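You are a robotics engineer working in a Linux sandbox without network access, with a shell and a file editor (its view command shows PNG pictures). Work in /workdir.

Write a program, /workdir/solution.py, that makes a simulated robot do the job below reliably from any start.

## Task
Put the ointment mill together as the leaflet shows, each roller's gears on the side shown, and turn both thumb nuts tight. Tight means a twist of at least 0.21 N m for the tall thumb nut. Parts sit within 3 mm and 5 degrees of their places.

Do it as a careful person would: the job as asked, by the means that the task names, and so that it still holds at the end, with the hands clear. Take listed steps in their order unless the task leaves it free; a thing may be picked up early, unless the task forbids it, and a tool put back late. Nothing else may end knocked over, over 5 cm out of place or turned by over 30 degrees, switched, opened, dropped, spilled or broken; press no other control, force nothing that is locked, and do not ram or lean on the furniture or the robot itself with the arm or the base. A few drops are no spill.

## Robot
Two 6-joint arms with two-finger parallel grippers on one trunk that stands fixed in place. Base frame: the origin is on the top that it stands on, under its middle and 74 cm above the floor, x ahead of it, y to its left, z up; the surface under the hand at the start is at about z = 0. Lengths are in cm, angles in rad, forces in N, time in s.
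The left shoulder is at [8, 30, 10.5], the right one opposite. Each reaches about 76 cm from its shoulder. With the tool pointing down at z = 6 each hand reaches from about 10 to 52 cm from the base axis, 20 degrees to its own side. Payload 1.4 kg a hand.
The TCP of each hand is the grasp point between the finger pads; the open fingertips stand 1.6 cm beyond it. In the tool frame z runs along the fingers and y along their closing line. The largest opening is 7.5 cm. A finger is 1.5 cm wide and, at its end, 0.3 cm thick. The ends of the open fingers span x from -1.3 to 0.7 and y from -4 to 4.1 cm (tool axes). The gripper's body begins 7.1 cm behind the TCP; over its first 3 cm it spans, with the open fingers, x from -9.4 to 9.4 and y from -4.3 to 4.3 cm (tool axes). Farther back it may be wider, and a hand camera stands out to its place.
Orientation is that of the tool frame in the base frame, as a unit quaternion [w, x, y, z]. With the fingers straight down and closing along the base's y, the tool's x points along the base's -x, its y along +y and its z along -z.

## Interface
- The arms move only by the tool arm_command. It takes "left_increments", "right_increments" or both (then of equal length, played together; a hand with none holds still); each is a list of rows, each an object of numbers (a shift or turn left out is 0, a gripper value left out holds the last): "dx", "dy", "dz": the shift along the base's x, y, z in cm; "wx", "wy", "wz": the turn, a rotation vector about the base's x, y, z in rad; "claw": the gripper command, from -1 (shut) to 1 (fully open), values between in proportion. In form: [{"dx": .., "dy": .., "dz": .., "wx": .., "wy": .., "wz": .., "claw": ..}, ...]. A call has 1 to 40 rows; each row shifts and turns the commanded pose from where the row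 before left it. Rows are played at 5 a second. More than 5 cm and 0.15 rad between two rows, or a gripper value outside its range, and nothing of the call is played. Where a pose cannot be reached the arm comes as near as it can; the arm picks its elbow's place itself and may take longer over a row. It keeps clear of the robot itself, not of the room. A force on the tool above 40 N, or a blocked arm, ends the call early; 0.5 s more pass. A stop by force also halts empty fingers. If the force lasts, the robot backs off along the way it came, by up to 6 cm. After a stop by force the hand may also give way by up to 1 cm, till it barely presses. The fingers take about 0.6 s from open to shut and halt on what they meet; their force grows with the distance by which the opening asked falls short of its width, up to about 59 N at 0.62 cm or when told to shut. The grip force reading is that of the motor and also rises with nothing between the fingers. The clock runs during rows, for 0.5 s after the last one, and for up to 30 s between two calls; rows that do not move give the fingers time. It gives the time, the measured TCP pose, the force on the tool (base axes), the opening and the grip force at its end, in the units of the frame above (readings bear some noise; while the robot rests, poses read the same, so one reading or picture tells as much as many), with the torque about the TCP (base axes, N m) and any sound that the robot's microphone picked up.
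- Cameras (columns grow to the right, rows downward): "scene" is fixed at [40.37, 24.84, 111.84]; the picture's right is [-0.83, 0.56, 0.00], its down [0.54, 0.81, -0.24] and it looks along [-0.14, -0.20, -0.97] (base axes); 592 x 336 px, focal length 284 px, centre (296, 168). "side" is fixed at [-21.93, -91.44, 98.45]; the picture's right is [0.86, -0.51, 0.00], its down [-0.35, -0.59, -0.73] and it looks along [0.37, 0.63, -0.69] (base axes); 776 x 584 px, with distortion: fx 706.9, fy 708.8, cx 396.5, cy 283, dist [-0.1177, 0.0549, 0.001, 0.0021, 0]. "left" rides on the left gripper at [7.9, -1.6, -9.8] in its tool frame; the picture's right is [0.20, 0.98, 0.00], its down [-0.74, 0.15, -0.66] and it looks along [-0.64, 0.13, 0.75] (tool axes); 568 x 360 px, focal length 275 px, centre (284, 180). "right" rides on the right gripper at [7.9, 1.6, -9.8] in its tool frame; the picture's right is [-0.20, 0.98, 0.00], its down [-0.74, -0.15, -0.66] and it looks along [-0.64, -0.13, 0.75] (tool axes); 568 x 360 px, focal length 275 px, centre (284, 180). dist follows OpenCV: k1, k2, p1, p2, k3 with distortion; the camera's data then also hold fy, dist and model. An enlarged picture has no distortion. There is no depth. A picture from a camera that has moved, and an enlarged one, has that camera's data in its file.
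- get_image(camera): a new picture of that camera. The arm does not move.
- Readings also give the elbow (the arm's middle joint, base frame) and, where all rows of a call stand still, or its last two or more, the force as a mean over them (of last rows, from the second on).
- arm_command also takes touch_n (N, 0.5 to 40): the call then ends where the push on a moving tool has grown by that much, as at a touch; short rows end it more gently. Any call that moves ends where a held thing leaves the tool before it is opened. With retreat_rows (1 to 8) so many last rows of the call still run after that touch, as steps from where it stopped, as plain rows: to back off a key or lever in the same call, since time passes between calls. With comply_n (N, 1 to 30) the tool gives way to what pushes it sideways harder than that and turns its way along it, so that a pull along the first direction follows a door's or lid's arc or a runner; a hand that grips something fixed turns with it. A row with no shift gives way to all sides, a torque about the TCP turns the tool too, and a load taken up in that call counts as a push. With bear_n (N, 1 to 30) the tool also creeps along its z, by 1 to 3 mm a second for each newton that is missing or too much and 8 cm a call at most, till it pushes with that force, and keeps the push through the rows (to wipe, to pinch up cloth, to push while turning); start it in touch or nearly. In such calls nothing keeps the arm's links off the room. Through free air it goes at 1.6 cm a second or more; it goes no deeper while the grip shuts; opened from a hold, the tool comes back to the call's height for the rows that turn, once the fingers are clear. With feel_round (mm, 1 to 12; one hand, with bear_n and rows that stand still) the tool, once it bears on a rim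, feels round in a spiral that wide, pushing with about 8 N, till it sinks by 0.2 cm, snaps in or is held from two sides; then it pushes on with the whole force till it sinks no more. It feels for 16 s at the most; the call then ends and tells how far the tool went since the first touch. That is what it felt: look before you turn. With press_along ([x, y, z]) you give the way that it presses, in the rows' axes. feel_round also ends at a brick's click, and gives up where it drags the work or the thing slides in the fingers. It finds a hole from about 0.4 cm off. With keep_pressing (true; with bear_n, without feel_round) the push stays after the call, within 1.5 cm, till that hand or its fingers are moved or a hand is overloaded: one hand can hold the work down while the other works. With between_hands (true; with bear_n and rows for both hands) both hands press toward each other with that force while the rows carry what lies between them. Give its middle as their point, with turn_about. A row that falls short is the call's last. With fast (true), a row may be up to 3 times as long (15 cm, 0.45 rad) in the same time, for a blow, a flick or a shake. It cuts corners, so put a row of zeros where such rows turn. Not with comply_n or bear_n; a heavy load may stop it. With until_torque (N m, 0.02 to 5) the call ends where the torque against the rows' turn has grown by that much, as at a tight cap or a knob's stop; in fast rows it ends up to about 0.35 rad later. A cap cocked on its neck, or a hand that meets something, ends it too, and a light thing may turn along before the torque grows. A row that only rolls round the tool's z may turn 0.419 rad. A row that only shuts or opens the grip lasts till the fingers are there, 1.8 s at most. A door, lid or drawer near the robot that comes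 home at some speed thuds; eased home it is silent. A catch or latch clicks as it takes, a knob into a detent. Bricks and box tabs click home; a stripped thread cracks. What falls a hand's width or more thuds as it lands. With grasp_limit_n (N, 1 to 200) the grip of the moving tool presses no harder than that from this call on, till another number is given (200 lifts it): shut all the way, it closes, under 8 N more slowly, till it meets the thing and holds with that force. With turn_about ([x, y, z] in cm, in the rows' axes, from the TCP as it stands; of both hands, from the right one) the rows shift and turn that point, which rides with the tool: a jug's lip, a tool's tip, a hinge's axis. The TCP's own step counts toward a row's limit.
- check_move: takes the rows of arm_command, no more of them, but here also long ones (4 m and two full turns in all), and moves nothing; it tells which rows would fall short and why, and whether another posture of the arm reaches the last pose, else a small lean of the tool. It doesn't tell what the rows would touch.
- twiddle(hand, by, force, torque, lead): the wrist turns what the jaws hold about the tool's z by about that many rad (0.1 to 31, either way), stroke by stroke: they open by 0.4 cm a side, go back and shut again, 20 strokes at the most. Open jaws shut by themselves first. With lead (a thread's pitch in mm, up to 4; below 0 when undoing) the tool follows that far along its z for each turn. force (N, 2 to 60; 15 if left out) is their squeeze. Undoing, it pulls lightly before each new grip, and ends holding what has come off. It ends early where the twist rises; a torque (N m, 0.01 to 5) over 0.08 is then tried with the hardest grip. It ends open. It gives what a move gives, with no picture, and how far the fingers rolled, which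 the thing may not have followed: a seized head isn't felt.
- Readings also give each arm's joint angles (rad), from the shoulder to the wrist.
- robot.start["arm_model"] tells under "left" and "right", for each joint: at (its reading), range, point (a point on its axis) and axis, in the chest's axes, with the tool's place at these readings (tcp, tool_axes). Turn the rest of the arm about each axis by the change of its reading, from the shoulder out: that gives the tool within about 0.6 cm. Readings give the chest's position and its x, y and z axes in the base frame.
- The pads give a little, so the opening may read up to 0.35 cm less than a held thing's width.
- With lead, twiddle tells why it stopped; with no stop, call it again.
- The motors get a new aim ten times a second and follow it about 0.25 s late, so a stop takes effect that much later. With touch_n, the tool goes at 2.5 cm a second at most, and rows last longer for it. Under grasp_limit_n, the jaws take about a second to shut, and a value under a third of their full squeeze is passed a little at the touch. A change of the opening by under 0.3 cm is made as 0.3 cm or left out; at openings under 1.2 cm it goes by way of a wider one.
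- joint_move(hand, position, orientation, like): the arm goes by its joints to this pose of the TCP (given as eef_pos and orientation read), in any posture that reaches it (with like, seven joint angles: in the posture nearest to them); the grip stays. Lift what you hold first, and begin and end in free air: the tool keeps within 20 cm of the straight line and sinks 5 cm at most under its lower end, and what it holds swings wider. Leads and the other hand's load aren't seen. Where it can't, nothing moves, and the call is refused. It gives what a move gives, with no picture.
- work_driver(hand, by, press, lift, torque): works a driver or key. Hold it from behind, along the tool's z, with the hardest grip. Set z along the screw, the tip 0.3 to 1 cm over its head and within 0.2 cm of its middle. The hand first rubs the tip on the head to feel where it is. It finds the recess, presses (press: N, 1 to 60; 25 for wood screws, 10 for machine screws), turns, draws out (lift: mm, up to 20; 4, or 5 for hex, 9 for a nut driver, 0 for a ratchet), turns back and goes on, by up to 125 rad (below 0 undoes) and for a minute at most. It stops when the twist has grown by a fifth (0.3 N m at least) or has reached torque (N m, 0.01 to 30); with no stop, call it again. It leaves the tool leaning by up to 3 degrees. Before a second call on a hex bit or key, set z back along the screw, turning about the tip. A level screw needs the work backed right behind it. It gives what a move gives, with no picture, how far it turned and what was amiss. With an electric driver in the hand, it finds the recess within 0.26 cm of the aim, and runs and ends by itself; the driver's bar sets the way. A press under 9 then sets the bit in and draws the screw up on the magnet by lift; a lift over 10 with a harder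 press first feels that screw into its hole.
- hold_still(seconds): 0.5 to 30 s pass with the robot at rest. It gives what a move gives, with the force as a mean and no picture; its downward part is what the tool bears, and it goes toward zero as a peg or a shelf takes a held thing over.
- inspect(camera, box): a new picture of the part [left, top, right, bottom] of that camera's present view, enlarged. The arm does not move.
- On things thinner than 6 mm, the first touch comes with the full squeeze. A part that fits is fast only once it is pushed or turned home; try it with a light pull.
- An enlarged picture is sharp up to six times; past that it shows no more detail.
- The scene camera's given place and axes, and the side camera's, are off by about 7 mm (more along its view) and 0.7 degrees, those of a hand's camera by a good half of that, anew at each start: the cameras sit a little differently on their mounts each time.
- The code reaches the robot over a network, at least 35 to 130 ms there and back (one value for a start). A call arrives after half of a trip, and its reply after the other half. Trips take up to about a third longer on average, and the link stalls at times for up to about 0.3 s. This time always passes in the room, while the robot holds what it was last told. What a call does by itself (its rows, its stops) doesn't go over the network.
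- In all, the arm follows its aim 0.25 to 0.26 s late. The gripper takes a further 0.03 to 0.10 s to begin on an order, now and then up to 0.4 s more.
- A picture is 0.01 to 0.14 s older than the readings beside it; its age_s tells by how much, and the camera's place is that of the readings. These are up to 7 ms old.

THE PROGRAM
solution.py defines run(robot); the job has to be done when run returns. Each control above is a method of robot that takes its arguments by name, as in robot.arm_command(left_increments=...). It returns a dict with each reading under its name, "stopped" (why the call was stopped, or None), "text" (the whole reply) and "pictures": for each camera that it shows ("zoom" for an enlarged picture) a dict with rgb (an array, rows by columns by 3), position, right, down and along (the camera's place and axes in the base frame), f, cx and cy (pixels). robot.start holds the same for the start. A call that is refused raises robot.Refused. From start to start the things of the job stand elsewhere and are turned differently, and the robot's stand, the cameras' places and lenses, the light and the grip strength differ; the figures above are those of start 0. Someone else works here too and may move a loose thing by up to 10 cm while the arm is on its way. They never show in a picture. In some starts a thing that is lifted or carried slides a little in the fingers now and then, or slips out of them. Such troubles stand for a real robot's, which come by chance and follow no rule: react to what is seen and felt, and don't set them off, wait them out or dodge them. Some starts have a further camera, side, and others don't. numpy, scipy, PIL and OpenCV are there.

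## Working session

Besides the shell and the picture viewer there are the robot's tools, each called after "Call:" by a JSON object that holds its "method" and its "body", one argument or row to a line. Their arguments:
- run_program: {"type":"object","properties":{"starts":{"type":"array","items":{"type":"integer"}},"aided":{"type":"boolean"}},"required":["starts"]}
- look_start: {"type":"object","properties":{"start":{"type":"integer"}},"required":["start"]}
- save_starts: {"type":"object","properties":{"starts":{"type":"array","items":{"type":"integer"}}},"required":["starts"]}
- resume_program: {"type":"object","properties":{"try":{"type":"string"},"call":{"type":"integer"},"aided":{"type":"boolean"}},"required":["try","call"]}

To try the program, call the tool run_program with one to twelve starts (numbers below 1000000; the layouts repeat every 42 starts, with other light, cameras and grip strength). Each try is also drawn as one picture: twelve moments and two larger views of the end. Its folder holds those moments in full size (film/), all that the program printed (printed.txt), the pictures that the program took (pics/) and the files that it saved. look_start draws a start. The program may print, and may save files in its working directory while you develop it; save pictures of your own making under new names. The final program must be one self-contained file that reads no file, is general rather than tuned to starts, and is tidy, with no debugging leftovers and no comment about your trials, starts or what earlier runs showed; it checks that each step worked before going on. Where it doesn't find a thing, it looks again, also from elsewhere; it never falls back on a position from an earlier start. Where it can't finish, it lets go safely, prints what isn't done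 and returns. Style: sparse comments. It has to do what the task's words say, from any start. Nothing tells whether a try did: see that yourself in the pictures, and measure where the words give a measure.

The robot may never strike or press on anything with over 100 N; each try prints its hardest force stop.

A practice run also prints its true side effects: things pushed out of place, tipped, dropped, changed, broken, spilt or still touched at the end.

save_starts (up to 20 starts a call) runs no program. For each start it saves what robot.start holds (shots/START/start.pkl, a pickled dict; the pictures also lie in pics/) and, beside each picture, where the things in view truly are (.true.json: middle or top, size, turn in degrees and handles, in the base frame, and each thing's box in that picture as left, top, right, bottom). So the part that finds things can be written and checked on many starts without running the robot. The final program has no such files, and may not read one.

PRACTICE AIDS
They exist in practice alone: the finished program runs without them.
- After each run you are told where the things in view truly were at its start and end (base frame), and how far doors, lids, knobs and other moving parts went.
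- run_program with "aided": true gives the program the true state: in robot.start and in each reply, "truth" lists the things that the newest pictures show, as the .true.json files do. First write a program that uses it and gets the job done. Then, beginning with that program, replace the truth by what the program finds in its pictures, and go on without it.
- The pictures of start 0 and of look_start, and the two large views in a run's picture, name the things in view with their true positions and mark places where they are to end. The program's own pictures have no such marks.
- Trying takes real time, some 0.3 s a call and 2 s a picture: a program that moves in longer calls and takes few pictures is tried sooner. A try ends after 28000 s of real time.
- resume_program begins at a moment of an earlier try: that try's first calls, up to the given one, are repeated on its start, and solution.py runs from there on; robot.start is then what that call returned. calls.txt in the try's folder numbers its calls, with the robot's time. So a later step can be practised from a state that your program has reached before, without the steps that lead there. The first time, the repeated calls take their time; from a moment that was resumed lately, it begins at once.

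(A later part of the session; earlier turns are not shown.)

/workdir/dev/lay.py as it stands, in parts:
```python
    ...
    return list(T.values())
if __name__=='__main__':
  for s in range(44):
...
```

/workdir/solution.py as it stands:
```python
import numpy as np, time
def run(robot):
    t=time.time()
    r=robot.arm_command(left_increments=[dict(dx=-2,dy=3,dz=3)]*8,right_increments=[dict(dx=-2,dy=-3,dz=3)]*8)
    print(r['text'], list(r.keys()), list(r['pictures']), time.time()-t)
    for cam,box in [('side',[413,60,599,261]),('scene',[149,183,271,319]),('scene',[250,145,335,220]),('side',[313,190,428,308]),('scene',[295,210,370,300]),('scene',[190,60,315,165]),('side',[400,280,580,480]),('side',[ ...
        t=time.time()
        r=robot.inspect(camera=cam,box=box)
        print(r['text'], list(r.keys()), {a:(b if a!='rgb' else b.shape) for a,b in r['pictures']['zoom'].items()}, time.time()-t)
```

View /workdir/runs/005_start0/film.png

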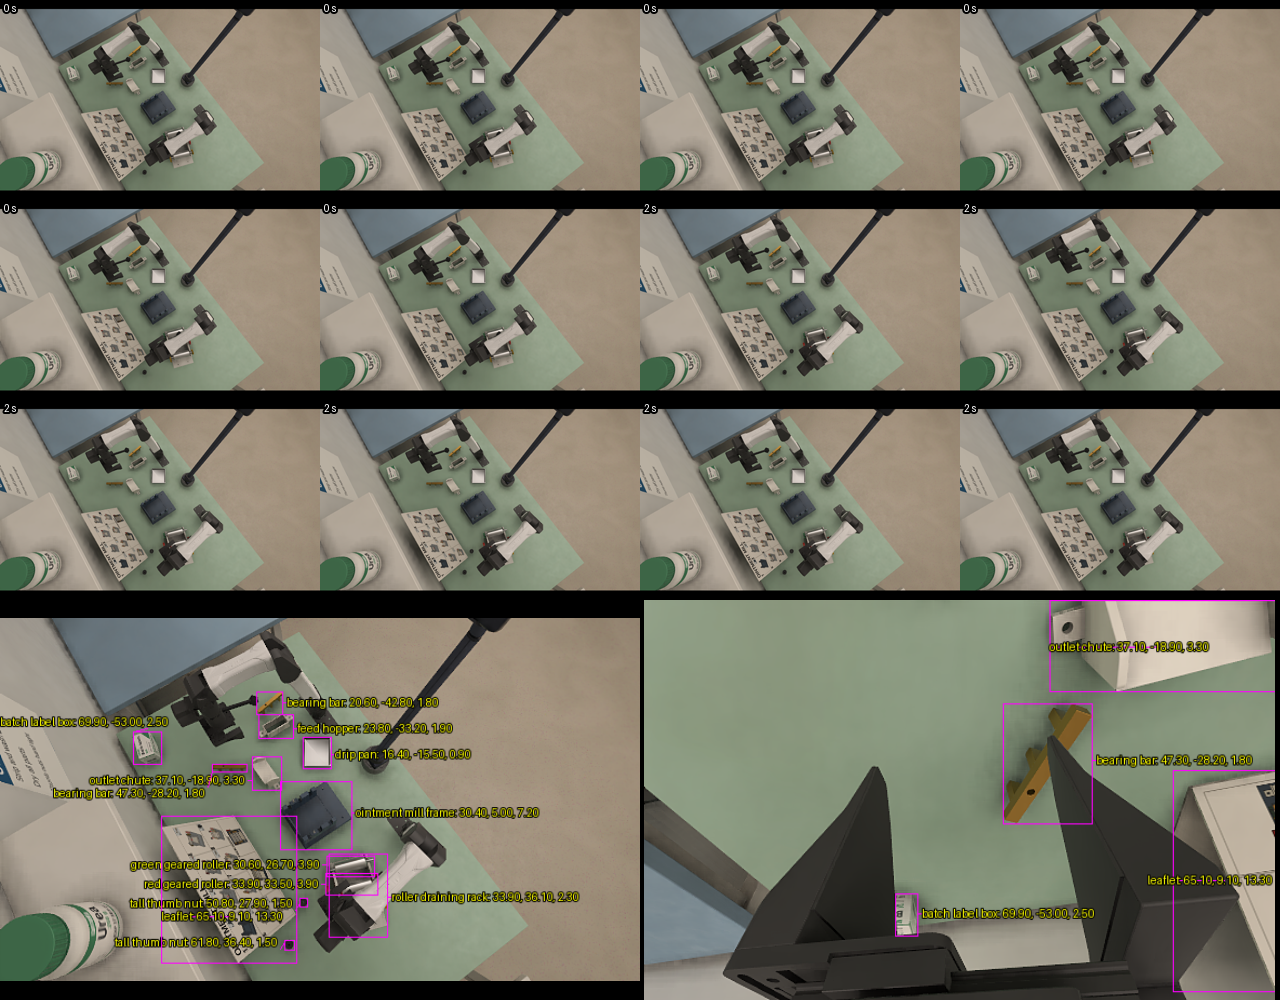

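View /workdir/runs/005_start0/pics/002_zoom.png

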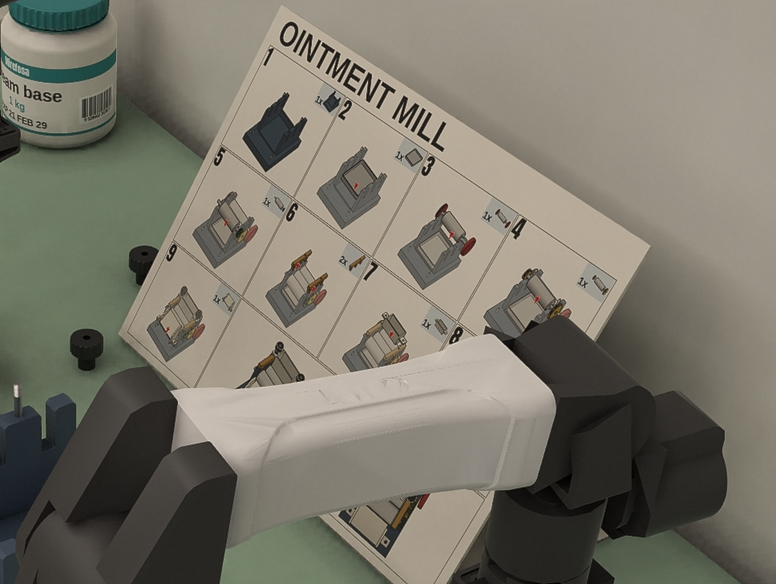

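View /workdir/runs/005_start0/pics/003_zoom.png

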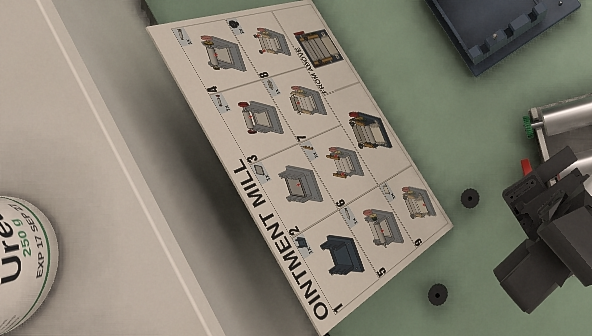

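View /workdir/runs/005_start0/pics/004_zoom.png

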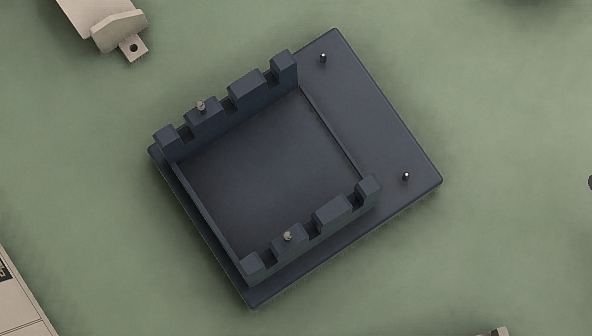

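View /workdir/runs/005_start0/pics/005_zoom.png

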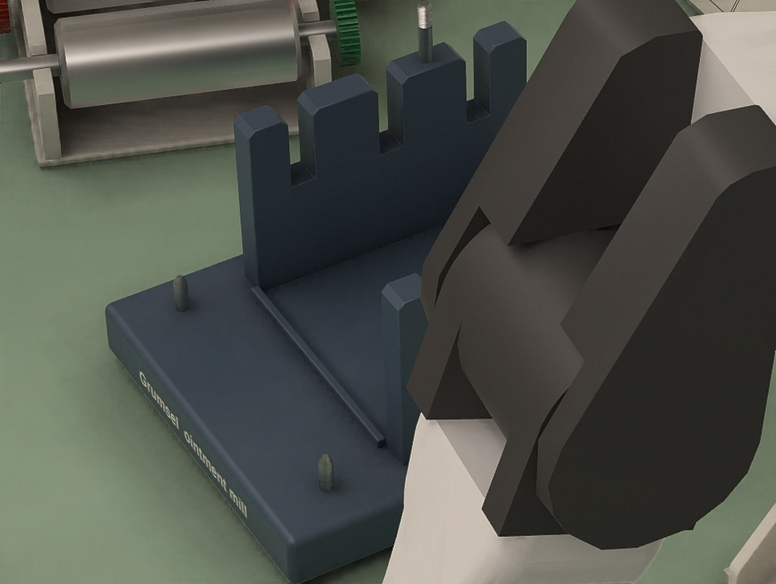

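View /workdir/runs/005_start0/pics/008_zoom.png

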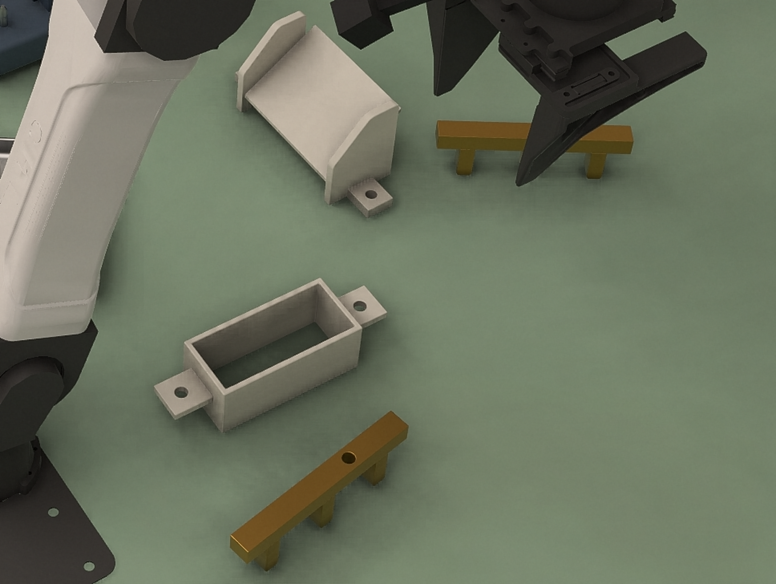

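View /workdir/runs/005_start0/pics/009_zoom.png

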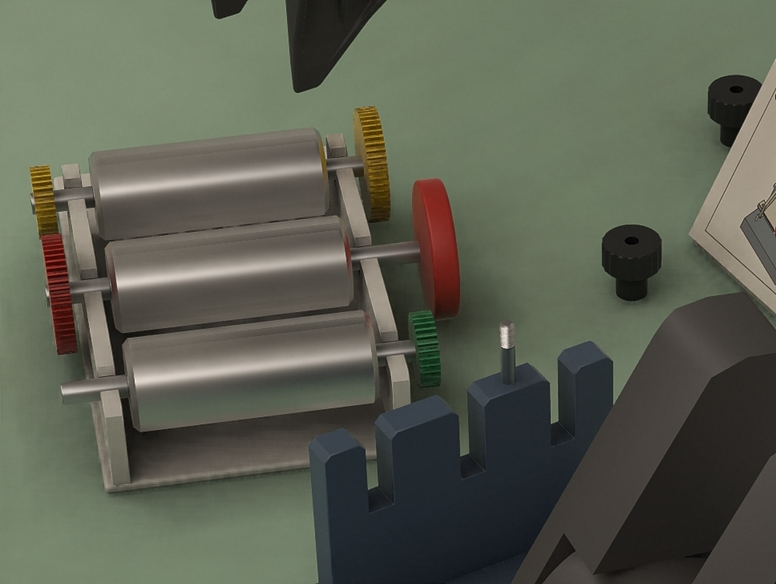

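```bash
cd /workdir; cat > dev/k0.py <<'E'
import pickle,numpy as np
from scipy.spatial.transform import Rotation as Ro
np.set_printoptions(precision=3,suppress=True,linewidth=150)
for s in (0,6,8):
  d=pickle.load(open(f'shots/{s}/start.pkl','rb'))
  for h in ('left','right'):
    m=d['arm_model'][h]
    q0=np.array([0,0,0,np.pi/2,np.pi/2,np.pi/2,0])
    T=np.eye(4); out=[]
    for i in range(7):
        a=np.array(m['axis'][i]);p=np.array(m['point'][i])
        out.append((T[:3,:3]@p+T[:3,3],T[:3,:3]@a))
        R=Ro.from_rotvec(a*(q0[i]-m['at'][i])).as_matrix()
        A=np.eye(4);A[:3,:3]=R;A[:3,3]=p-R@p
        T=T@A
    print(s,h,d[h+'_joint angles'],d[h+'_eef_pos'],d['chest position'])
    if s!=8:
      for o in out: print('  ',*o)
    print('  tcp',T[:3,:3]@m['tcp']+T[:3,3],(T[:3,:3]@np.array(m['tool_axes']).T).T.ravel())
E
python3 dev/k0.py
python3 - <<'E'
import pickle,cv2,numpy as np
ims=[]
for s in range(12):
    d=pickle.load(open(f'/workdir/shots/{s+2}/start.pkl','rb'))
    ims.append(d['pictures']['scene']['rgb'][...,::-1])
cv2.imwrite('/workdir/dev/m.png',np.vstack([np.hstack(ims[i*3:i*3+3]) for i in range(4)]))
print([ (s,list(pickle.load(open(f'/workdir/shots/{s}/start.pkl','rb'))['pictures'])) for s in range(60) if 'side' not in pickle.load(open(f'/workdir/shots/{s}/start.pkl','rb'))['pictures']])
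E
```

```text
0 left [0.012, 0.44, 0.0, 1.337, 1.379, 1.555, 0.017] [39.72, 29.27, 11.31] [-0.0, -0.01, 10.49]
   [ 6.   30.   -4.09] [ 0.  0. -1.]
   [ 8.    29.993  0.   ] [0. 1. 0.]
   [ 8.    29.993  0.   ] [0. 0. 0.]
   [ 7.996 29.995 26.407] [0. 1. 0.]
   [32.499 30.    32.407] [0. 1. 0.]
   [36.449 29.995 24.999] [ 1. -0.  0.]
   [32.496 29.994 21.475] [-0.  0.  1.]
  tcp [28.094 29.993  8.372] [-1.  0. -0.  0.  1. -0.  0. -0. -1.]
0 right [0.009, 0.45, 0.0, 1.288, 1.421, 1.555, 0.017] [39.85, -29.34, 12.16] [-0.0, -0.01, 10.49]
   [  6.   -30.    -4.09] [0. 0. 1.]
   [  8.    -29.999   0.   ] [-0.  1.  0.]
   [  8.    -29.999   0.   ] [0. 0. 0.]
   [  7.995 -29.998  26.402] [-0.  1. -0.]
   [ 32.498 -29.995  32.402] [-0.  1.  0.]
   [ 36.445 -30.001  25.009] [-1. -0. -0.]
   [ 32.496 -30.001  21.47 ] [ 0. -0. -1.]
  tcp [ 28.101 -30.004   8.37 ] [-1. -0. -0. -0.  1. -0.  0. -0. -1.]
6 left [0.012, 0.44, 0.0, 1.372, 1.344, 1.56, 0.016] [39.72, 29.35, 10.43] [0.0, 0.01, 10.5]
   [ 6.   30.   -4.09] [ 0.  0. -1.]
   [ 8.    29.993  0.   ] [0. 1. 0.]
   [ 8.    29.993  0.   ] [0. 0. 0.]
   [ 8.    29.995 26.398] [0. 1. 0.]
   [32.497 30.    32.4  ] [0. 1. 0.]
   [36.451 29.995 25.004] [ 1. -0.  0.]
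   [32.5   29.997 21.469] [-0. -0.  1.]
  tcp [28.104 29.998  8.375] [-1.  0. -0.  0.  1.  0.  0.  0. -1.]
6 right [-0.904, 0.063, 0.0, 1.775, 1.318, 1.58, -0.888] [19.15, -52.46, 12.21] [0.0, 0.01, 10.5]
   [  6.   -30.    -4.09] [0. 0. 1.]
   [  8.001 -29.997   0.   ] [-0.  1.  0.]
   [  8.001 -29.997   0.   ] [0. 0. 0.]
   [  8.    -29.999  26.403] [-0.  1. -0.]
   [ 32.506 -29.996  32.406] [-0.  1. -0.]
   [ 36.448 -30.003  25.001] [-1. -0.  0.]
   [ 32.499 -30.003  21.475] [-0.  0. -1.]
  tcp [ 28.106 -29.997   8.373] [-1.  0.  0.  0.  1.  0. -0.  0. -1.]
8 left [-0.714, 0.103, 0.0, 1.768, 1.286, 1.578, -0.695] [23.85, 49.35, 11.31] [-0.01, -0.01, 10.49]
  tcp [28.103 29.996  8.38 ] [-1. -0. -0. -0.  1. -0.  0.  0. -1.]
8 right [0.01, 0.452, 0.0, 1.288, 1.422, 1.557, 0.017] [39.77, -29.35, 12.12] [-0.01, -0.01, 10.49]
  tcp [ 28.107 -30.002   8.378] [-1. -0. -0. -0.  1.  0.  0.  0. -1.]
[]
```

View /workdir/dev/m.png

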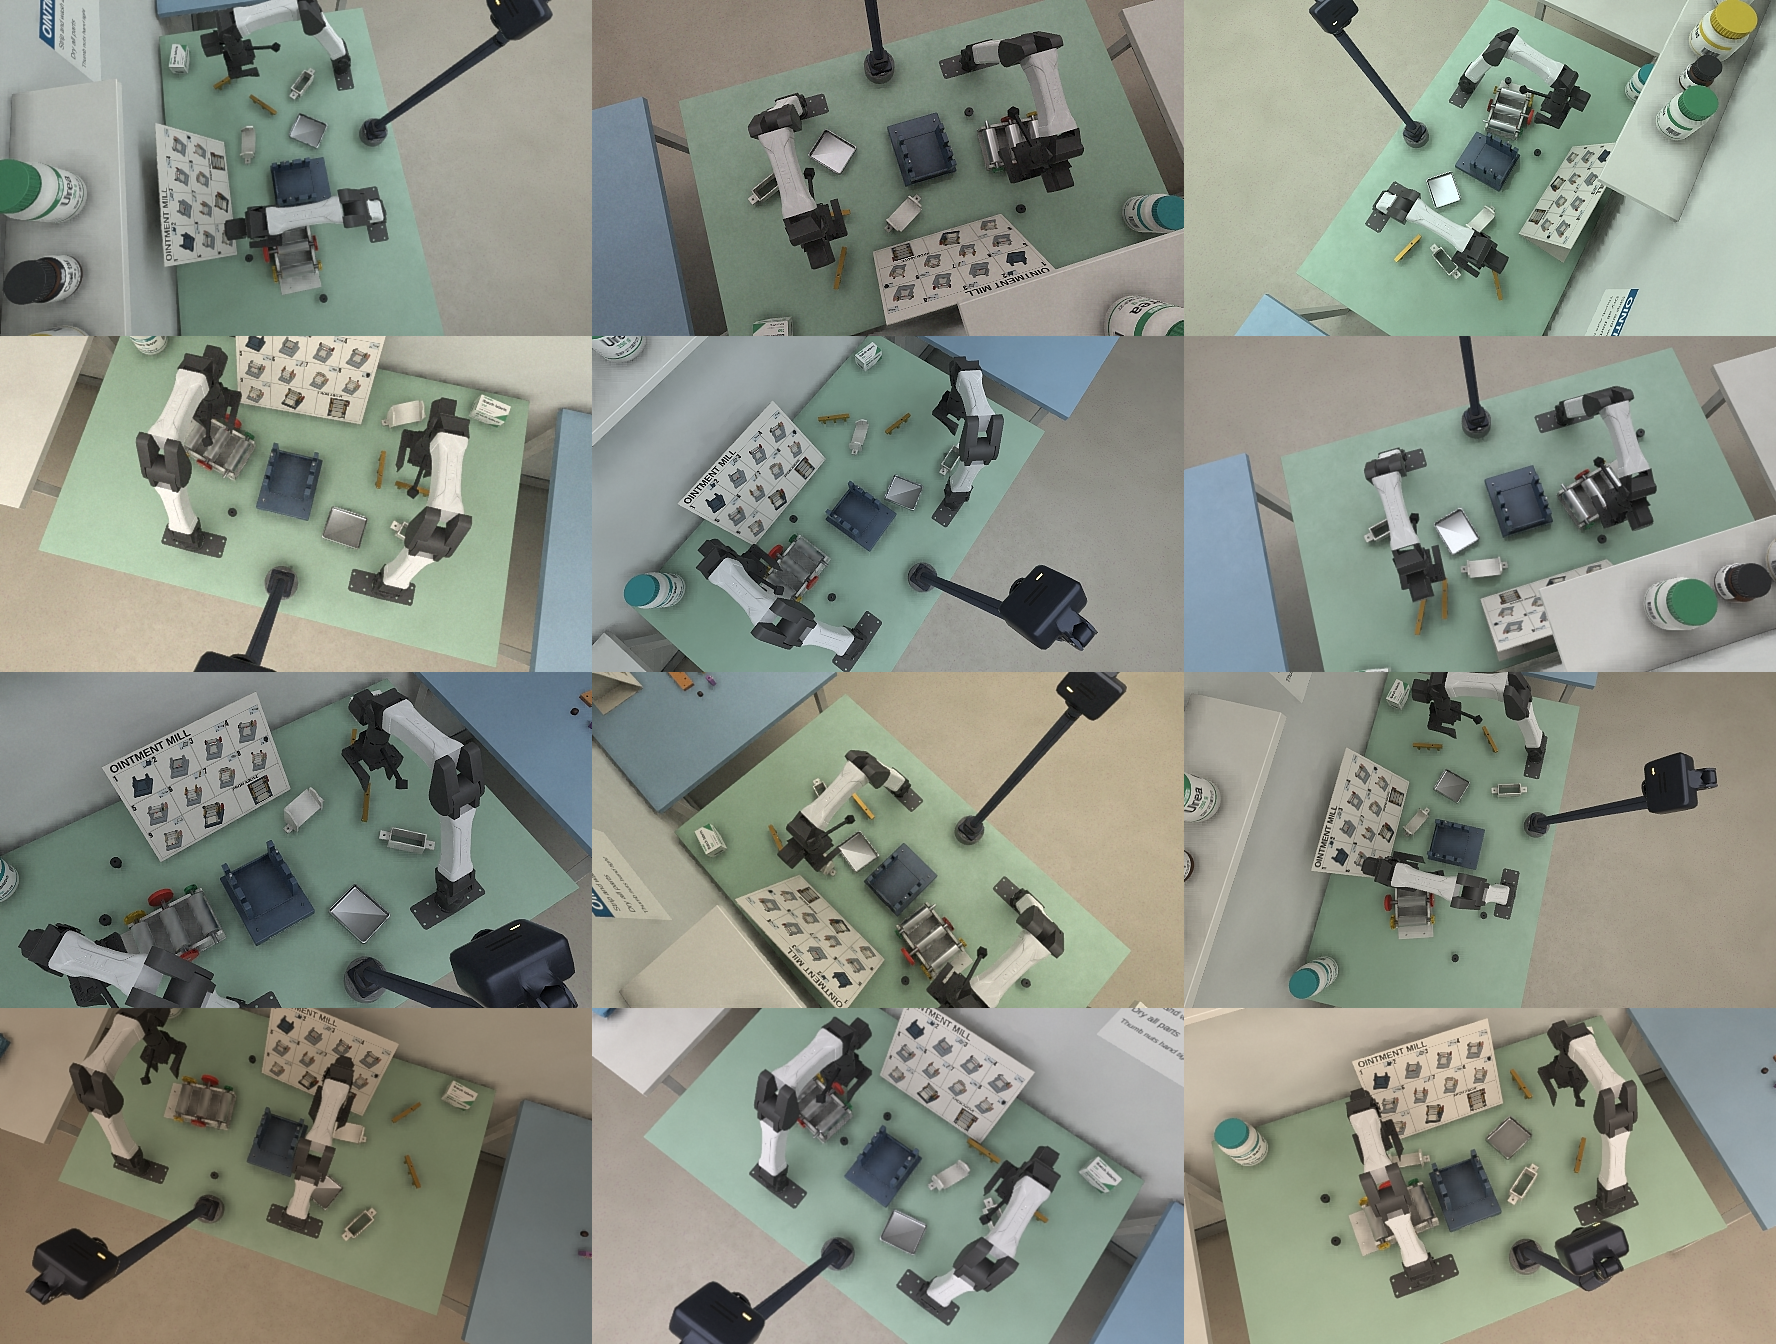

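```bash
cd /workdir; cat > dev/kin0.py <<'E'
import numpy as np, time, pickle, os
import cv2
from scipy.spatial.transform import Rotation as Ro
np.set_printoptions(precision=3,suppress=True,linewidth=170)
def rx(a): c,s=np.cos(a),np.sin(a); return np.array([[1,0,0],[0,c,-s],[0,s,c]])
def ry(a): c,s=np.cos(a),np.sin(a); return np.array([[c,0,s],[0,1,0],[-s,0,c]])
def rz(a): c,s=np.cos(a),np.sin(a); return np.array([[c,-s,0],[s,c,0],[0,0,1]])
def pose(R=None,p=(0,0,0)):
    T=np.eye(4); T[:3,3]=p
    if R is not None: T[:3,:3]=R
    return T
def inv(T): return pose(T[:3,:3].T,-T[:3,:3].T@T[:3,3])
def rotvec(R): return Ro.from_matrix(R).as_rotvec()
def rot(v): return Ro.from_rotvec(v).as_matrix()
DOWN=np.diag([-1.,1,-1])
SIDE={'left':1,'right':-1}
WR=np.array([-4.4,0,-16.63])
LO=np.array([-2.5,-1.53,0.04,-1.53,-1.53,-2.05]);HI=np.array([2.5,2.05,3.05,1.53,1.53,2.05])
def fk(h,a):
    R=rz(a[0]); p=np.array([6,30*SIDE[h],10.5])+R@[2,0,0]
    R=R@ry(a[1]); p=p+R@[0,0,26.4]
    R=R@ry(a[2]-np.pi/2); p=p+R@[24.5,0,6]
    R=R@ry(a[3]-np.pi/2); p=p+R@[0,0,-7.4]
    R=R@rx(a[4])@rz(a[5])@DOWN
    return pose(R,p-R@WR)
def ik(h,T):
    R=T[:3,:3]; w=T[:3,3]+R@WR-[6,30*SIDE[h],10.5]
    a1=np.arctan2(w[1],w[0]); M=rz(-a1)@R@DOWN
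    a5=np.arcsin(np.clip(-M[1,2],-1,1)); th=np.arctan2(M[0,2],M[2,2]); a6=np.arctan2(M[1,0],M[1,1])
    r=np.hypot(w[0],w[1])-2+7.4*np.sin(th); z=w[2]+7.4*np.cos(th)
    L1,L2=26.4,np.hypot(24.5,6); c=(r*r+z*z-L1*L1-L2*L2)/(2*L1*L2)
    if abs(c)>1: return None
    e=np.arccos(c); a2=np.arctan2(r,z)-np.arctan2(L2*np.sin(e),L1+L2*c)
    a3=e+np.arctan2(6,24.5)
    return np.array([a1,a2,a3,th+np.pi-a2-a3,a5,a6])
def ok(a,m=0.0): return a is not None and (a>LO+m).all() and (a<HI-m).all()
def joints(r,h):
    q=r[h+'_joint angles']; s=SIDE[h]
    return np.array([-s*q[0],q[1],q[3],q[4],s*(q[5]-np.pi/2),s*q[6]])
def tool(r,h):
    w,x,y,z=r[h+'_orientation']
    return pose(Ro.from_quat([x,y,z,w]).as_matrix(),r[h+'_eef_pos'])
def campose(p):
    U,_,V=np.linalg.svd(np.array([p['right'],p['down'],p['along']]).T)
    return pose(U@V,p['position'])
def row(A,B):
    d=B[:3,3]-A[:3,3]; w=rotvec(B[:3,:3]@A[:3,:3].T)
    return dict(zip(('dx','dy','dz','wx','wy','wz'),map(float,[*d,*w])))
def jpath(h,a,b,step=3.0,ang=0.12):
    n=1
    while True:
        P=[fk(h,a+(b-a)*t) for t in np.linspace(0,1,n+1)]
        m=max(max(np.linalg.norm(B[:3,3]-A[:3,3])/step,np.linalg.norm(rotvec(B[:3,:3]@A[:3,:3].T))/ang) for A,B in zip(P,P[1:]))
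        if m<=1: return [row(A,B) for A,B in zip(P,P[1:])]
        n=max(n+1,int(n*m))
def look_at(h,X,target,eye,seed=None):
    from scipy.optimize import least_squares
    target=np.array(target,float);eye=np.array(eye,float)
    def res(a):
        C=fk(h,a)@X; c=inv(C)@[*target,1]; c=c[:3]/np.linalg.norm(c[:3])
        return np.r_[C[:3,3]-eye,60*(c-np.array([0,-.3,.954])),0.5*a[4],0.3*a[5]]
    best=None
    for a6 in (-1.5,0,1.5):
        a0=np.array([np.arctan2(eye[1]-30*SIDE[h],eye[0]-6),.3,1.2,.8,0,a6])
        s=least_squares(res,a0,bounds=(LO+.08,HI-.08))
        if best is None or s.cost<best.cost: best=s
    return best.x,best.cost
E
cat > dev/e1.py <<'E'
def run(robot):
    print(os.getcwd(),os.listdir('.'),os.path.exists('/workdir/dev'),os.cpu_count())
    st={'r':robot.start}
    X={h:inv(tool(robot.start,h))@campose(robot.start['pictures'][h]) for h in SIDE}
    print(X)
    def go(h,b):
        rows=jpath(h,joints(st['r'],h),np.array(b))
        for i in range(0,len(rows),40):
            t=time.time()
            st['r']=r=robot.arm_command(**{h+'_increments':rows[i:i+40]})
        T=tool(r,h);G=fk(h,b)
        print(h,len(rows),r['clock'],r['stopped'],'err',T[:3,3]-G[:3,3],rotvec(T[:3,:3]@G[:3,:3].T),joints(r,h)-b,'fk',fk(h,joints(r,h))[:3,3]-T[:3,3],r[h+'_ft_force'],[v for k,v in r.items() if 'reach' in k],time.time()-t)
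    for h in SIDE:
        a=joints(st['r'],h)
        go(h,[a[0],0,1.2,1.0,0,0])
    go('left',[0.8,-0.3,1.5,1.0,0,0])
    for i in range(3):
        r=robot.arm_command(left_increments=[{'dx':0}]*2); print(r['left_eef_pos'],r['left_ft_force'])
    for i in range(8):
        st['r']=r=robot.arm_command(left_increments=[{'dz':0.1}]); print(r['left_eef_pos'],r['left_ft_force'])
    tr={t['name']:t for t in robot.start['truth']}
    print(robot.start['truth'][:2])
    L=np.array(tr['leaflet']['centre'])
    a,c=look_at('right',X['right'],L,L+[-32,-5,26]); print(a,c,fk('right',a)[:3,3])
    go('right',a)
    p=robot.get_image(camera='right')['pictures']['right']
    C=campose(p)
    yaw=np.radians(tr['leaflet']['yaw']); ex=rz(yaw)@[1,0,0]; up=rz(yaw)@[0,np.sin(.55),np.cos(.55)]
    for j in (1,0,-1):
        for i in (-1.5,-.5,.5,1.5):
            c=inv(C)@[*(L+ex*i*10.2+up*(j*8.8-1.5)),1]
            u,v=p['f']*c[0]/c[2]+p['cx'],p['f']*c[1]/c[2]+p['cy']; s=p['f']*5.2/c[2]
            try: robot.inspect(camera='right',box=[max(0,int(u-s)),max(0,int(v-s)),int(u+s),int(v+s)])
            except robot.Refused as e: print(e)
E
cat dev/kin0.py dev/e1.py > solution.py
```

```text
(no output)
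```

Call:
{"method": "run_program", "body": {
  "starts": [0,1,5],
  "aided": true
}}

```text
start 0: the program ran to its end; ended at 23 s after 28 calls; force stops 0; side effects: none; picture: runs/006_start0/film.png
truly, at the start (base frame, cm): drip pan middle [16.4, -15.5, 0.9], turned -34.0 degrees; outlet chute middle [37.1, -18.9, 3.3], turned -88.0 degrees; feed hopper middle [23.8, -33.2, 1.9], turned -1.0 degrees; bearing bar middle [20.6, -42.8, 1.8], turned -80.0 degrees; bearing bar middle [47.3, -28.2, 1.8], turned -123.0 degrees; red geared roller middle [33.9, 33.5, 3.9], turned -19.0 degrees; yellow geared roller middle [35.5, 40.9, 3.9], turned -19.0 degrees; green geared roller middle [30.6, 26.7, 3.9], turned -19.0 degrees; tall thumb nut middle [50.8, 27.9, 1.5], turned -26.0 degrees; tall thumb nut middle [61.8, 36.4, 1.5], turned -127.0 degrees; roller draining rack middle [33.9, 36.1, 2.3], turned -19.0 degrees; ointment mill frame middle [30.4, 5.0, 7.2], turned -90.0 degrees; leaflet middle [65.1, 9.1, 13.3], turned -89.0 degrees; batch label box middle [69.9, -53.0, 2.5], turned -102.0 degrees
truly, at the end (base frame, cm): drip pan middle [16.4, -15.5, 0.9], turned -34.0 degrees; outlet chute middle [37.1, -18.9, 3.3], turned -88.0 degrees; feed hopper middle [23.8, -33.2, 1.9], turned -1.0 degrees; bearing bar middle [20.6, -42.8, 1.8], turned -80.0 degrees; bearing bar middle [47.3, -28.2, 1.8], turned -123.0 degrees; red geared roller middle [33.9, 33.5, 3.9], turned -19.0 degrees; yellow geared roller middle [35.5, 40.9, 3.9], turned -19.0 degrees; green geared roller middle [30.6, 26.7, 3.9], turned -19.0 degrees; tall thumb nut middle [50.8, 27.9, 1.5], turned -26.0 degrees; tall thumb nut middle [61.8, 36.4, 1.5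], turned -127.0 degrees; leaflet middle [65.1, 9.1, 13.3], turned -89.0 degrees; ointment mill frame middle [30.4, 5.0, 7.2], turned -90.0 degrees; roller draining rack middle [33.9, 36.1, 2.3], turned -19.0 degrees
/workdir/runs/006_start0 ['.link', 'solution.py', 'printed.txt', 'pics'] True 2
{'left': array([[ 0.201, -0.738, -0.644,  7.938],
       [ 0.98 ,  0.151,  0.132, -1.591],
       [-0.   , -0.657,  0.754, -9.835],
       [ 0.   ,  0.   ,  0.   ,  1.   ]]), 'right': array([[-0.204, -0.738, -0.643,  7.831],
       [ 0.979, -0.154, -0.134,  1.647],
       [-0.   , -0.657,  0.754, -9.845],
       [ 0.   ,  0.   ,  0.   ,  1.   ]])}
left 10 2.6 None err [-0.287 -0.276 -1.291] [-0.017  0.05   0.001] [-0.002  0.014  0.008  0.03  -0.011  0.014] fk [ 0.022 -0.04  -0.02 ] [-0.9, 0.2, -3.3] [] 1.5251944065093994
right 9 5.1 None err [-0.388  0.195 -1.181] [0.014 0.05  0.002] [ 0.     0.01   0.008  0.033  0.011 -0.01 ] fk [-0.019  0.024 -0.029] [1.2, 1.5, -1.3] [] 1.4108810424804688
left 11 8.0 None err [0.466 0.091 1.058] [ 0.033 -0.012  0.004] [-0.023  0.007 -0.029 -0.01   0.029  0.003] fk [ 0.009  0.016 -0.002] [2.1, 1.0, 5.3] [] 1.6955327987670898
[28.54, 52.84, 33.56] [2.5, 0.7, 5.3]
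[28.54, 52.84, 33.56] [2.4, 0.7, 5.2]
[28.54, 52.84, 33.56] [2.9, -0.4, 5.3]
[28.54, 52.84, 33.56] [2.8, -0.6, 3.0]
[28.54, 52.84, 33.56] [1.5, -1.0, 0.2]
[28.54, 52.84, 33.56] [1.9, -0.4, -1.6]
[28.54, 52.84, 33.56] [0.7, -2.3, -2.5]
[28.54, 52.84, 33.56] [-0.1, -2.9, -4.6]
[28.55, 52.84, 33.69] [0.1, -2.5, -5.0]
[28.56, 52.87, 34.01] [-0.3, -3.1, -6.8]
[28.58, 52.86, 34.29] [-0.5, -3.1, -6.4]
[{'name': 'drip pan', 'centre': [16.4, -15.5, 0.9], 'size': [10.6, 12.2, 1.8], 'yaw': -34.0, 'tilt': 0, 'foot_top_z': [0.0, 1.8]}, {'name': 'outlet chute', 'centre': [37.1, -18.9, 3.3], 'size': [14.8, 5.8, 6.6], 'yaw': -88.0, 'tilt': 0, 'foot_top_z': [0.0, 6.6]}]
[ 0.61   0.674  0.24   1.45   0.058 -1.214] 0.06676302026982128 [43.907  2.708 32.799]
right 12 20.6 None err [ 2.923 -8.118  2.561] [-0.177 -0.218  0.047] [-0.146 -0.114  0.083 -0.052 -0.04   0.326] fk [-0.006 -0.013 -0.034] [-0.8, -1.5, -0.5] ["row 10 (row 10: the arm can't take that pose from this posture; short by 2.8 cm and 0.087 rad)"] 1.5406408309936523
-42 is not a number from 0 to 360
-107 is not a number from 0 to 360
-27 is not a number from 0 to 360
-183 is not a number from 0 to 360
-92 is not a number from 0 to 360
-12 is not a number from 0 to 360

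start 1: the program ran to its end; ended at 22 s after 28 calls; force stops 0; side effects: none; picture: runs/006_start1/film.png
truly, at the start (base frame, cm): drip pan middle [39.5, -6.0, 0.9], turned 98.0 degrees; outlet chute middle [53.5, -18.2, 3.3], turned 82.0 degrees; feed hopper middle [16.8, -11.9, 1.9], turned 114.0 degrees; bearing bar middle [19.5, 2.8, 1.8], turned 86.0 degrees; bearing bar middle [41.0, -22.9, 1.8], turned -64.0 degrees; red geared roller middle [36.1, 37.0, 3.9], turned 3.0 degrees; yellow geared roller middle [34.8, 44.4, 3.9], turned 3.0 degrees; green geared roller middle [35.6, 29.5, 3.9], turned 3.0 degrees; tall thumb nut middle [38.7, 59.4, 1.5], turned 179.0 degrees; tall thumb nut middle [15.3, 23.0, 1.5], turned 13.0 degrees; roller draining rack middle [35.1, 39.4, 2.3], turned 3.0 degrees; ointment mill frame middle [30.4, 15.0, 7.2], turned -90.0 degrees; leaflet middle [66.3, 13.0, 13.3], turned -90.0 degrees; batch label box middle [69.9, -43.0, 2.5], turned -102.0 degrees
truly, at the end (base frame, cm): drip pan middle [39.5, -6.0, 0.9], turned 98.0 degrees; outlet chute middle [53.5, -18.2, 3.3], turned 82.0 degrees; feed hopper middle [16.8, -11.9, 1.9], turned 114.0 degrees; bearing bar middle [19.5, 2.8, 1.8], turned 86.0 degrees; bearing bar middle [41.0, -22.9, 1.8], turned -64.0 degrees; red geared roller middle [36.1, 37.0, 3.9], turned 3.0 degrees; yellow geared roller middle [34.8, 44.4, 3.9], turned 3.0 degrees; green geared roller middle [35.6, 29.5, 3.9], turned 3.0 degrees; tall thumb nut middle [38.7, 59.4, 1.5], turned 179.0 degrees; tall thumb nut middle [15.3, 23.0, 1.5], turned 13.0 degrees; roller draining rack middle [35.1, 39.4, 2.3], turned 3.0 degrees; leaflet middle [66.3, 13.0, 13.3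], turned -90.0 degrees; ointment mill frame middle [30.4, 15.0, 7.2], turned -90.0 degrees
/workdir/runs/006_start1 ['.link', 'solution.py', 'printed.txt', 'pics'] True 2
{'left': array([[ 0.204, -0.739, -0.642,  7.912],
       [ 0.979,  0.154,  0.134, -1.646],
       [ 0.   , -0.655,  0.755, -9.89 ],
       [ 0.   ,  0.   ,  0.   ,  1.   ]]), 'right': array([[-0.202, -0.739, -0.643,  7.84 ],
       [ 0.979, -0.152, -0.134,  1.664],
       [ 0.001, -0.657,  0.754, -9.899],
       [ 0.   ,  0.   ,  0.   ,  1.   ]])}
left 10 2.6 None err [-0.118 -0.325 -1.241] [-0.014  0.05   0.003] [-0.006  0.019  0.001  0.03  -0.004  0.016] fk [-0.006 -0.044  0.001] [1.2, -0.6, 0.1] [] 1.40678071975708
right 10 5.2 None err [-0.168  0.245 -1.291] [ 0.011  0.05  -0.002] [ 0.004  0.016  0.008  0.026  0.004 -0.012] fk [ 0.022  0.027 -0.031] [-0.7, 0.8, -3.2] [] 1.4717044830322266
left 12 8.3 None err [ 0.136 -0.069  1.018] [ 0.019 -0.011 -0.017] [-0.001  0.007 -0.036  0.011 -0.009 -0.014] fk [-0.008  0.034 -0.065] [2.3, 1.9, 5.6] [] 1.95786452293396
[28.16, 52.74, 33.46] [3.0, 1.5, 6.0]
[28.16, 52.74, 33.46] [4.3, 2.1, 5.4]
[28.16, 52.74, 33.46] [2.2, 0.9, 5.5]
[28.17, 52.73, 33.46] [2.1, 1.6, 5.3]
[28.17, 52.73, 33.46] [1.9, 1.5, 4.8]
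[28.18, 52.73, 33.46] [1.1, 0.1, 2.7]
[28.18, 52.73, 33.46] [0.5, 0.1, 0.8]
[28.18, 52.74, 33.46] [0.4, -1.5, -1.2]
[28.2, 52.74, 33.46] [-1.3, -0.5, -6.1]
[28.22, 52.74, 33.55] [-1.5, -1.7, -5.4]
[28.24, 52.78, 33.86] [-1.8, -1.5, -5.4]
[{'name': 'drip pan', 'centre': [39.5, -6.0, 0.9], 'size': [10.6, 12.2, 1.8], 'yaw': 98.0, 'tilt': 0, 'foot_top_z': [0.0, 1.8]}, {'name': 'outlet chute', 'centre': [53.5, -18.2, 3.3], 'size': [14.8, 5.8, 6.6], 'yaw': 82.0, 'tilt': 0, 'foot_top_z': [0.0, 6.6]}]
[ 0.664  0.721  0.24   1.352  0.022 -1.367] 0.08418462245365378 [44.924  6.414 32.454]
right 13 20.8 None err [ 2.666 -8.674  2.586] [-0.199 -0.204  0.04 ] [-0.144 -0.129  0.092 -0.02  -0.043  0.332] fk [ 0.02   0.037 -0.075] [-1.6, -2.0, -0.6] ["row 11 (row 11: the arm can't take that pose from this posture; short by 3.0 cm and 0.087 rad)"] 1.6292707920074463
-61 is not a number from 0 to 360
-120 is not a number from 0 to 360
-32 is not a number from 0 to 360
-187 is not a number from 0 to 360
-89 is not a number from 0 to 360
-3 is not a number from 0 to 360

start 5: the program ran to its end; ended at 21 s after 28 calls; force stops 0; side effects: none; picture: runs/006_start5/film.png
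truly, at the start (base frame, cm): drip pan middle [21.1, -15.1, 0.9], turned 175.0 degrees; outlet chute middle [62.1, -26.2, 3.3], turned -64.0 degrees; feed hopper middle [23.3, -36.0, 1.9], turned 73.0 degrees; bearing bar middle [41.6, -22.1, 1.8], turned 93.0 degrees; bearing bar middle [37.9, -33.5, 1.8], turned -4.0 degrees; red geared roller middle [37.9, 30.3, 3.9], turned -15.0 degrees; yellow geared roller middle [39.0, 37.8, 3.9], turned -15.0 degrees; green geared roller middle [35.0, 23.4, 3.9], turned -15.0 degrees; tall thumb nut middle [17.2, 20.2, 1.5], turned -165.0 degrees; tall thumb nut middle [51.5, 38.4, 1.5], turned -18.0 degrees; roller draining rack middle [37.6, 32.9, 2.3], turned -15.0 degrees; ointment mill frame middle [30.4, 5.0, 7.2], turned -90.0 degrees; leaflet middle [64.9, 8.5, 13.3], turned -87.0 degrees; batch label box middle [69.9, -53.0, 2.5], turned -102.0 degrees
truly, at the end (base frame, cm): drip pan middle [21.1, -15.1, 0.9], turned 175.0 degrees; outlet chute middle [62.1, -26.2, 3.3], turned -64.0 degrees; feed hopper middle [23.3, -36.0, 1.9], turned 73.0 degrees; bearing bar middle [41.6, -22.1, 1.8], turned 93.0 degrees; bearing bar middle [37.9, -33.5, 1.8], turned -4.0 degrees; red geared roller middle [37.9, 30.3, 3.9], turned -15.0 degrees; yellow geared roller middle [39.0, 37.8, 3.9], turned -15.0 degrees; green geared roller middle [35.0, 23.4, 3.9], turned -15.0 degrees; tall thumb nut middle [17.2, 20.2, 1.5], turned -165.0 degrees; tall thumb nut middle [51.5, 38.4, 1.5], turned -18.0 degrees; leaflet middle [64.9, 8.5, 13.3], turned -87.0 degrees; ointment mill frame middle [30.4, 5.0, 7.2], turned -90.0 degrees; roller draining rack middle [37.6, 32.9, 2.3], turned -15.0 degrees
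/workdir/runs/006_start5 ['.link', 'solution.py', 'printed.txt', 'pics'] True 2
{'left': array([[ 0.206, -0.739, -0.641,  7.879],
       [ 0.978,  0.155,  0.136, -1.632],
       [-0.001, -0.656,  0.755, -9.853],
       [ 0.   ,  0.   ,  0.   ,  1.   ]]), 'right': array([[-0.2  , -0.739, -0.643,  7.822],
       [ 0.98 , -0.151, -0.131,  1.637],
       [-0.001, -0.656,  0.754, -9.852],
       [ 0.   ,  0.   ,  0.   ,  1.   ]])}
left 10 2.6 None err [-0.228 -0.355 -1.601] [-0.015  0.051  0.   ] [-0.004  0.009  0.027  0.016 -0.009  0.016] fk [ 0.024 -0.017 -0.003] [-0.7, -0.6, -3.2] [] 1.4557464122772217
right 9 5.0 None err [-0.358  0.225 -1.471] [0.015 0.057 0.001] [ 0.     0.012  0.015  0.031  0.011 -0.012] fk [ 0.001  0.005 -0.039] [-0.6, -0.2, -2.4] [] 1.38547945022583
left 11 7.7 None err [0.036 0.241 1.478] [ 0.031 -0.017  0.012] [-0.008  0.009 -0.048  0.005  0.022  0.003] fk [ 0.058 -0.001 -0.03 ] [2.3, 1.1, 5.1] [] 1.6278929710388184
[28.12, 52.99, 33.97] [2.9, 0.5, 5.2]
[28.12, 52.99, 33.97] [2.5, 1.7, 4.5]
[28.12, 52.99, 33.97] [2.2, 1.1, 5.3]
[28.14, 52.97, 33.97] [1.2, -0.1, 2.6]
[28.15, 52.97, 33.97] [0.3, 1.1, 2.0]
[28.12, 52.99, 33.97] [0.1, 0.0, -1.2]
[28.11, 53.0, 33.97] [-0.3, -1.2, -2.1]
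[28.14, 52.98, 33.97] [-0.6, -0.9, -4.2]
[28.12, 53.0, 33.97] [-0.7, -2.7, -6.8]
[28.15, 52.99, 34.16] [-1.5, -2.5, -6.4]
[28.2, 52.98, 34.44] [-1.2, -2.9, -7.5]
[{'name': 'drip pan', 'centre': [21.1, -15.1, 0.9], 'size': [10.6, 12.2, 1.8], 'yaw': 175.0, 'tilt': 0, 'foot_top_z': [0.0, 1.8]}, {'name': 'outlet chute', 'centre': [62.1, -26.2, 3.3], 'size': [14.8, 5.8, 6.6], 'yaw': -64.0, 'tilt': 0, 'foot_top_z': [0.0, 6.6]}]
[ 0.603  0.652  0.271  1.45   0.06  -1.193] 0.06453451234606954 [43.724  2.124 32.827]
right 11 19.5 None err [ 2.546 -6.694  1.733] [-0.165 -0.182  0.045] [-0.116 -0.074  0.038 -0.024 -0.049  0.28 ] fk [-0.016  0.029 -0.018] [-2.9, -1.5, -3.5] ["row 9 (row 9: the arm can't take that pose from this posture; short by 1.0 cm and 0.035 rad)"] 1.4709773063659668
-22 is not a number from 0 to 360
-82 is not a number from 0 to 360
-3 is not a number from 0 to 360
-151 is not a number from 0 to 360
-62 is not a number from 0 to 360
```

```bash
cd /workdir; ls runs/006_start0/pics | grep png | tr '\n' ' '; cat > dev/mont.py <<'E'
import sys,cv2,numpy as np
def mont(ims,cols,out='/workdir/dev/m.png',scale=1.0):
    H=max(i.shape[0] for i in ims);W=max(i.shape[1] for i in ims)
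    rows=-(-len(ims)//cols); M=np.zeros((rows*H,cols*W,3),np.uint8)
    for k,i in enumerate(ims): M[k//cols*H:k//cols*H+i.shape[0],k%cols*W:k%cols*W+i.shape[1]]=i
    if scale!=1: M=cv2.resize(M,None,fx=scale,fy=scale,interpolation=cv2.INTER_AREA if scale<1 else cv2.INTER_CUBIC)
    cv2.imwrite(out,M)
if __name__=='__main__':
    cols=int(sys.argv[1]); sc=float(sys.argv[2]); flip=sys.argv[3]=='1'
    ims=[]
    for f in sys.argv[4:]:
        i=cv2.imread(f)
        if flip: i=i[::-1,::-1].copy()
        cv2.putText(i,f.split('/')[-1][:-4],(3,14),0,.5,(0,255,255),1); ims.append(i)
    mont(ims,cols,scale=sc)
E
python3 dev/mont.py 3 1 1 runs/006_start0/pics/0[1-9]*.png
```

```text
000_left.png 000_right.png 000_scene.png 000_side.png 019_right.png 020_zoom.png 021_zoom.png 023_zoom.png 024_zoom.png 025_zoom.png 026_zoom.png 
```

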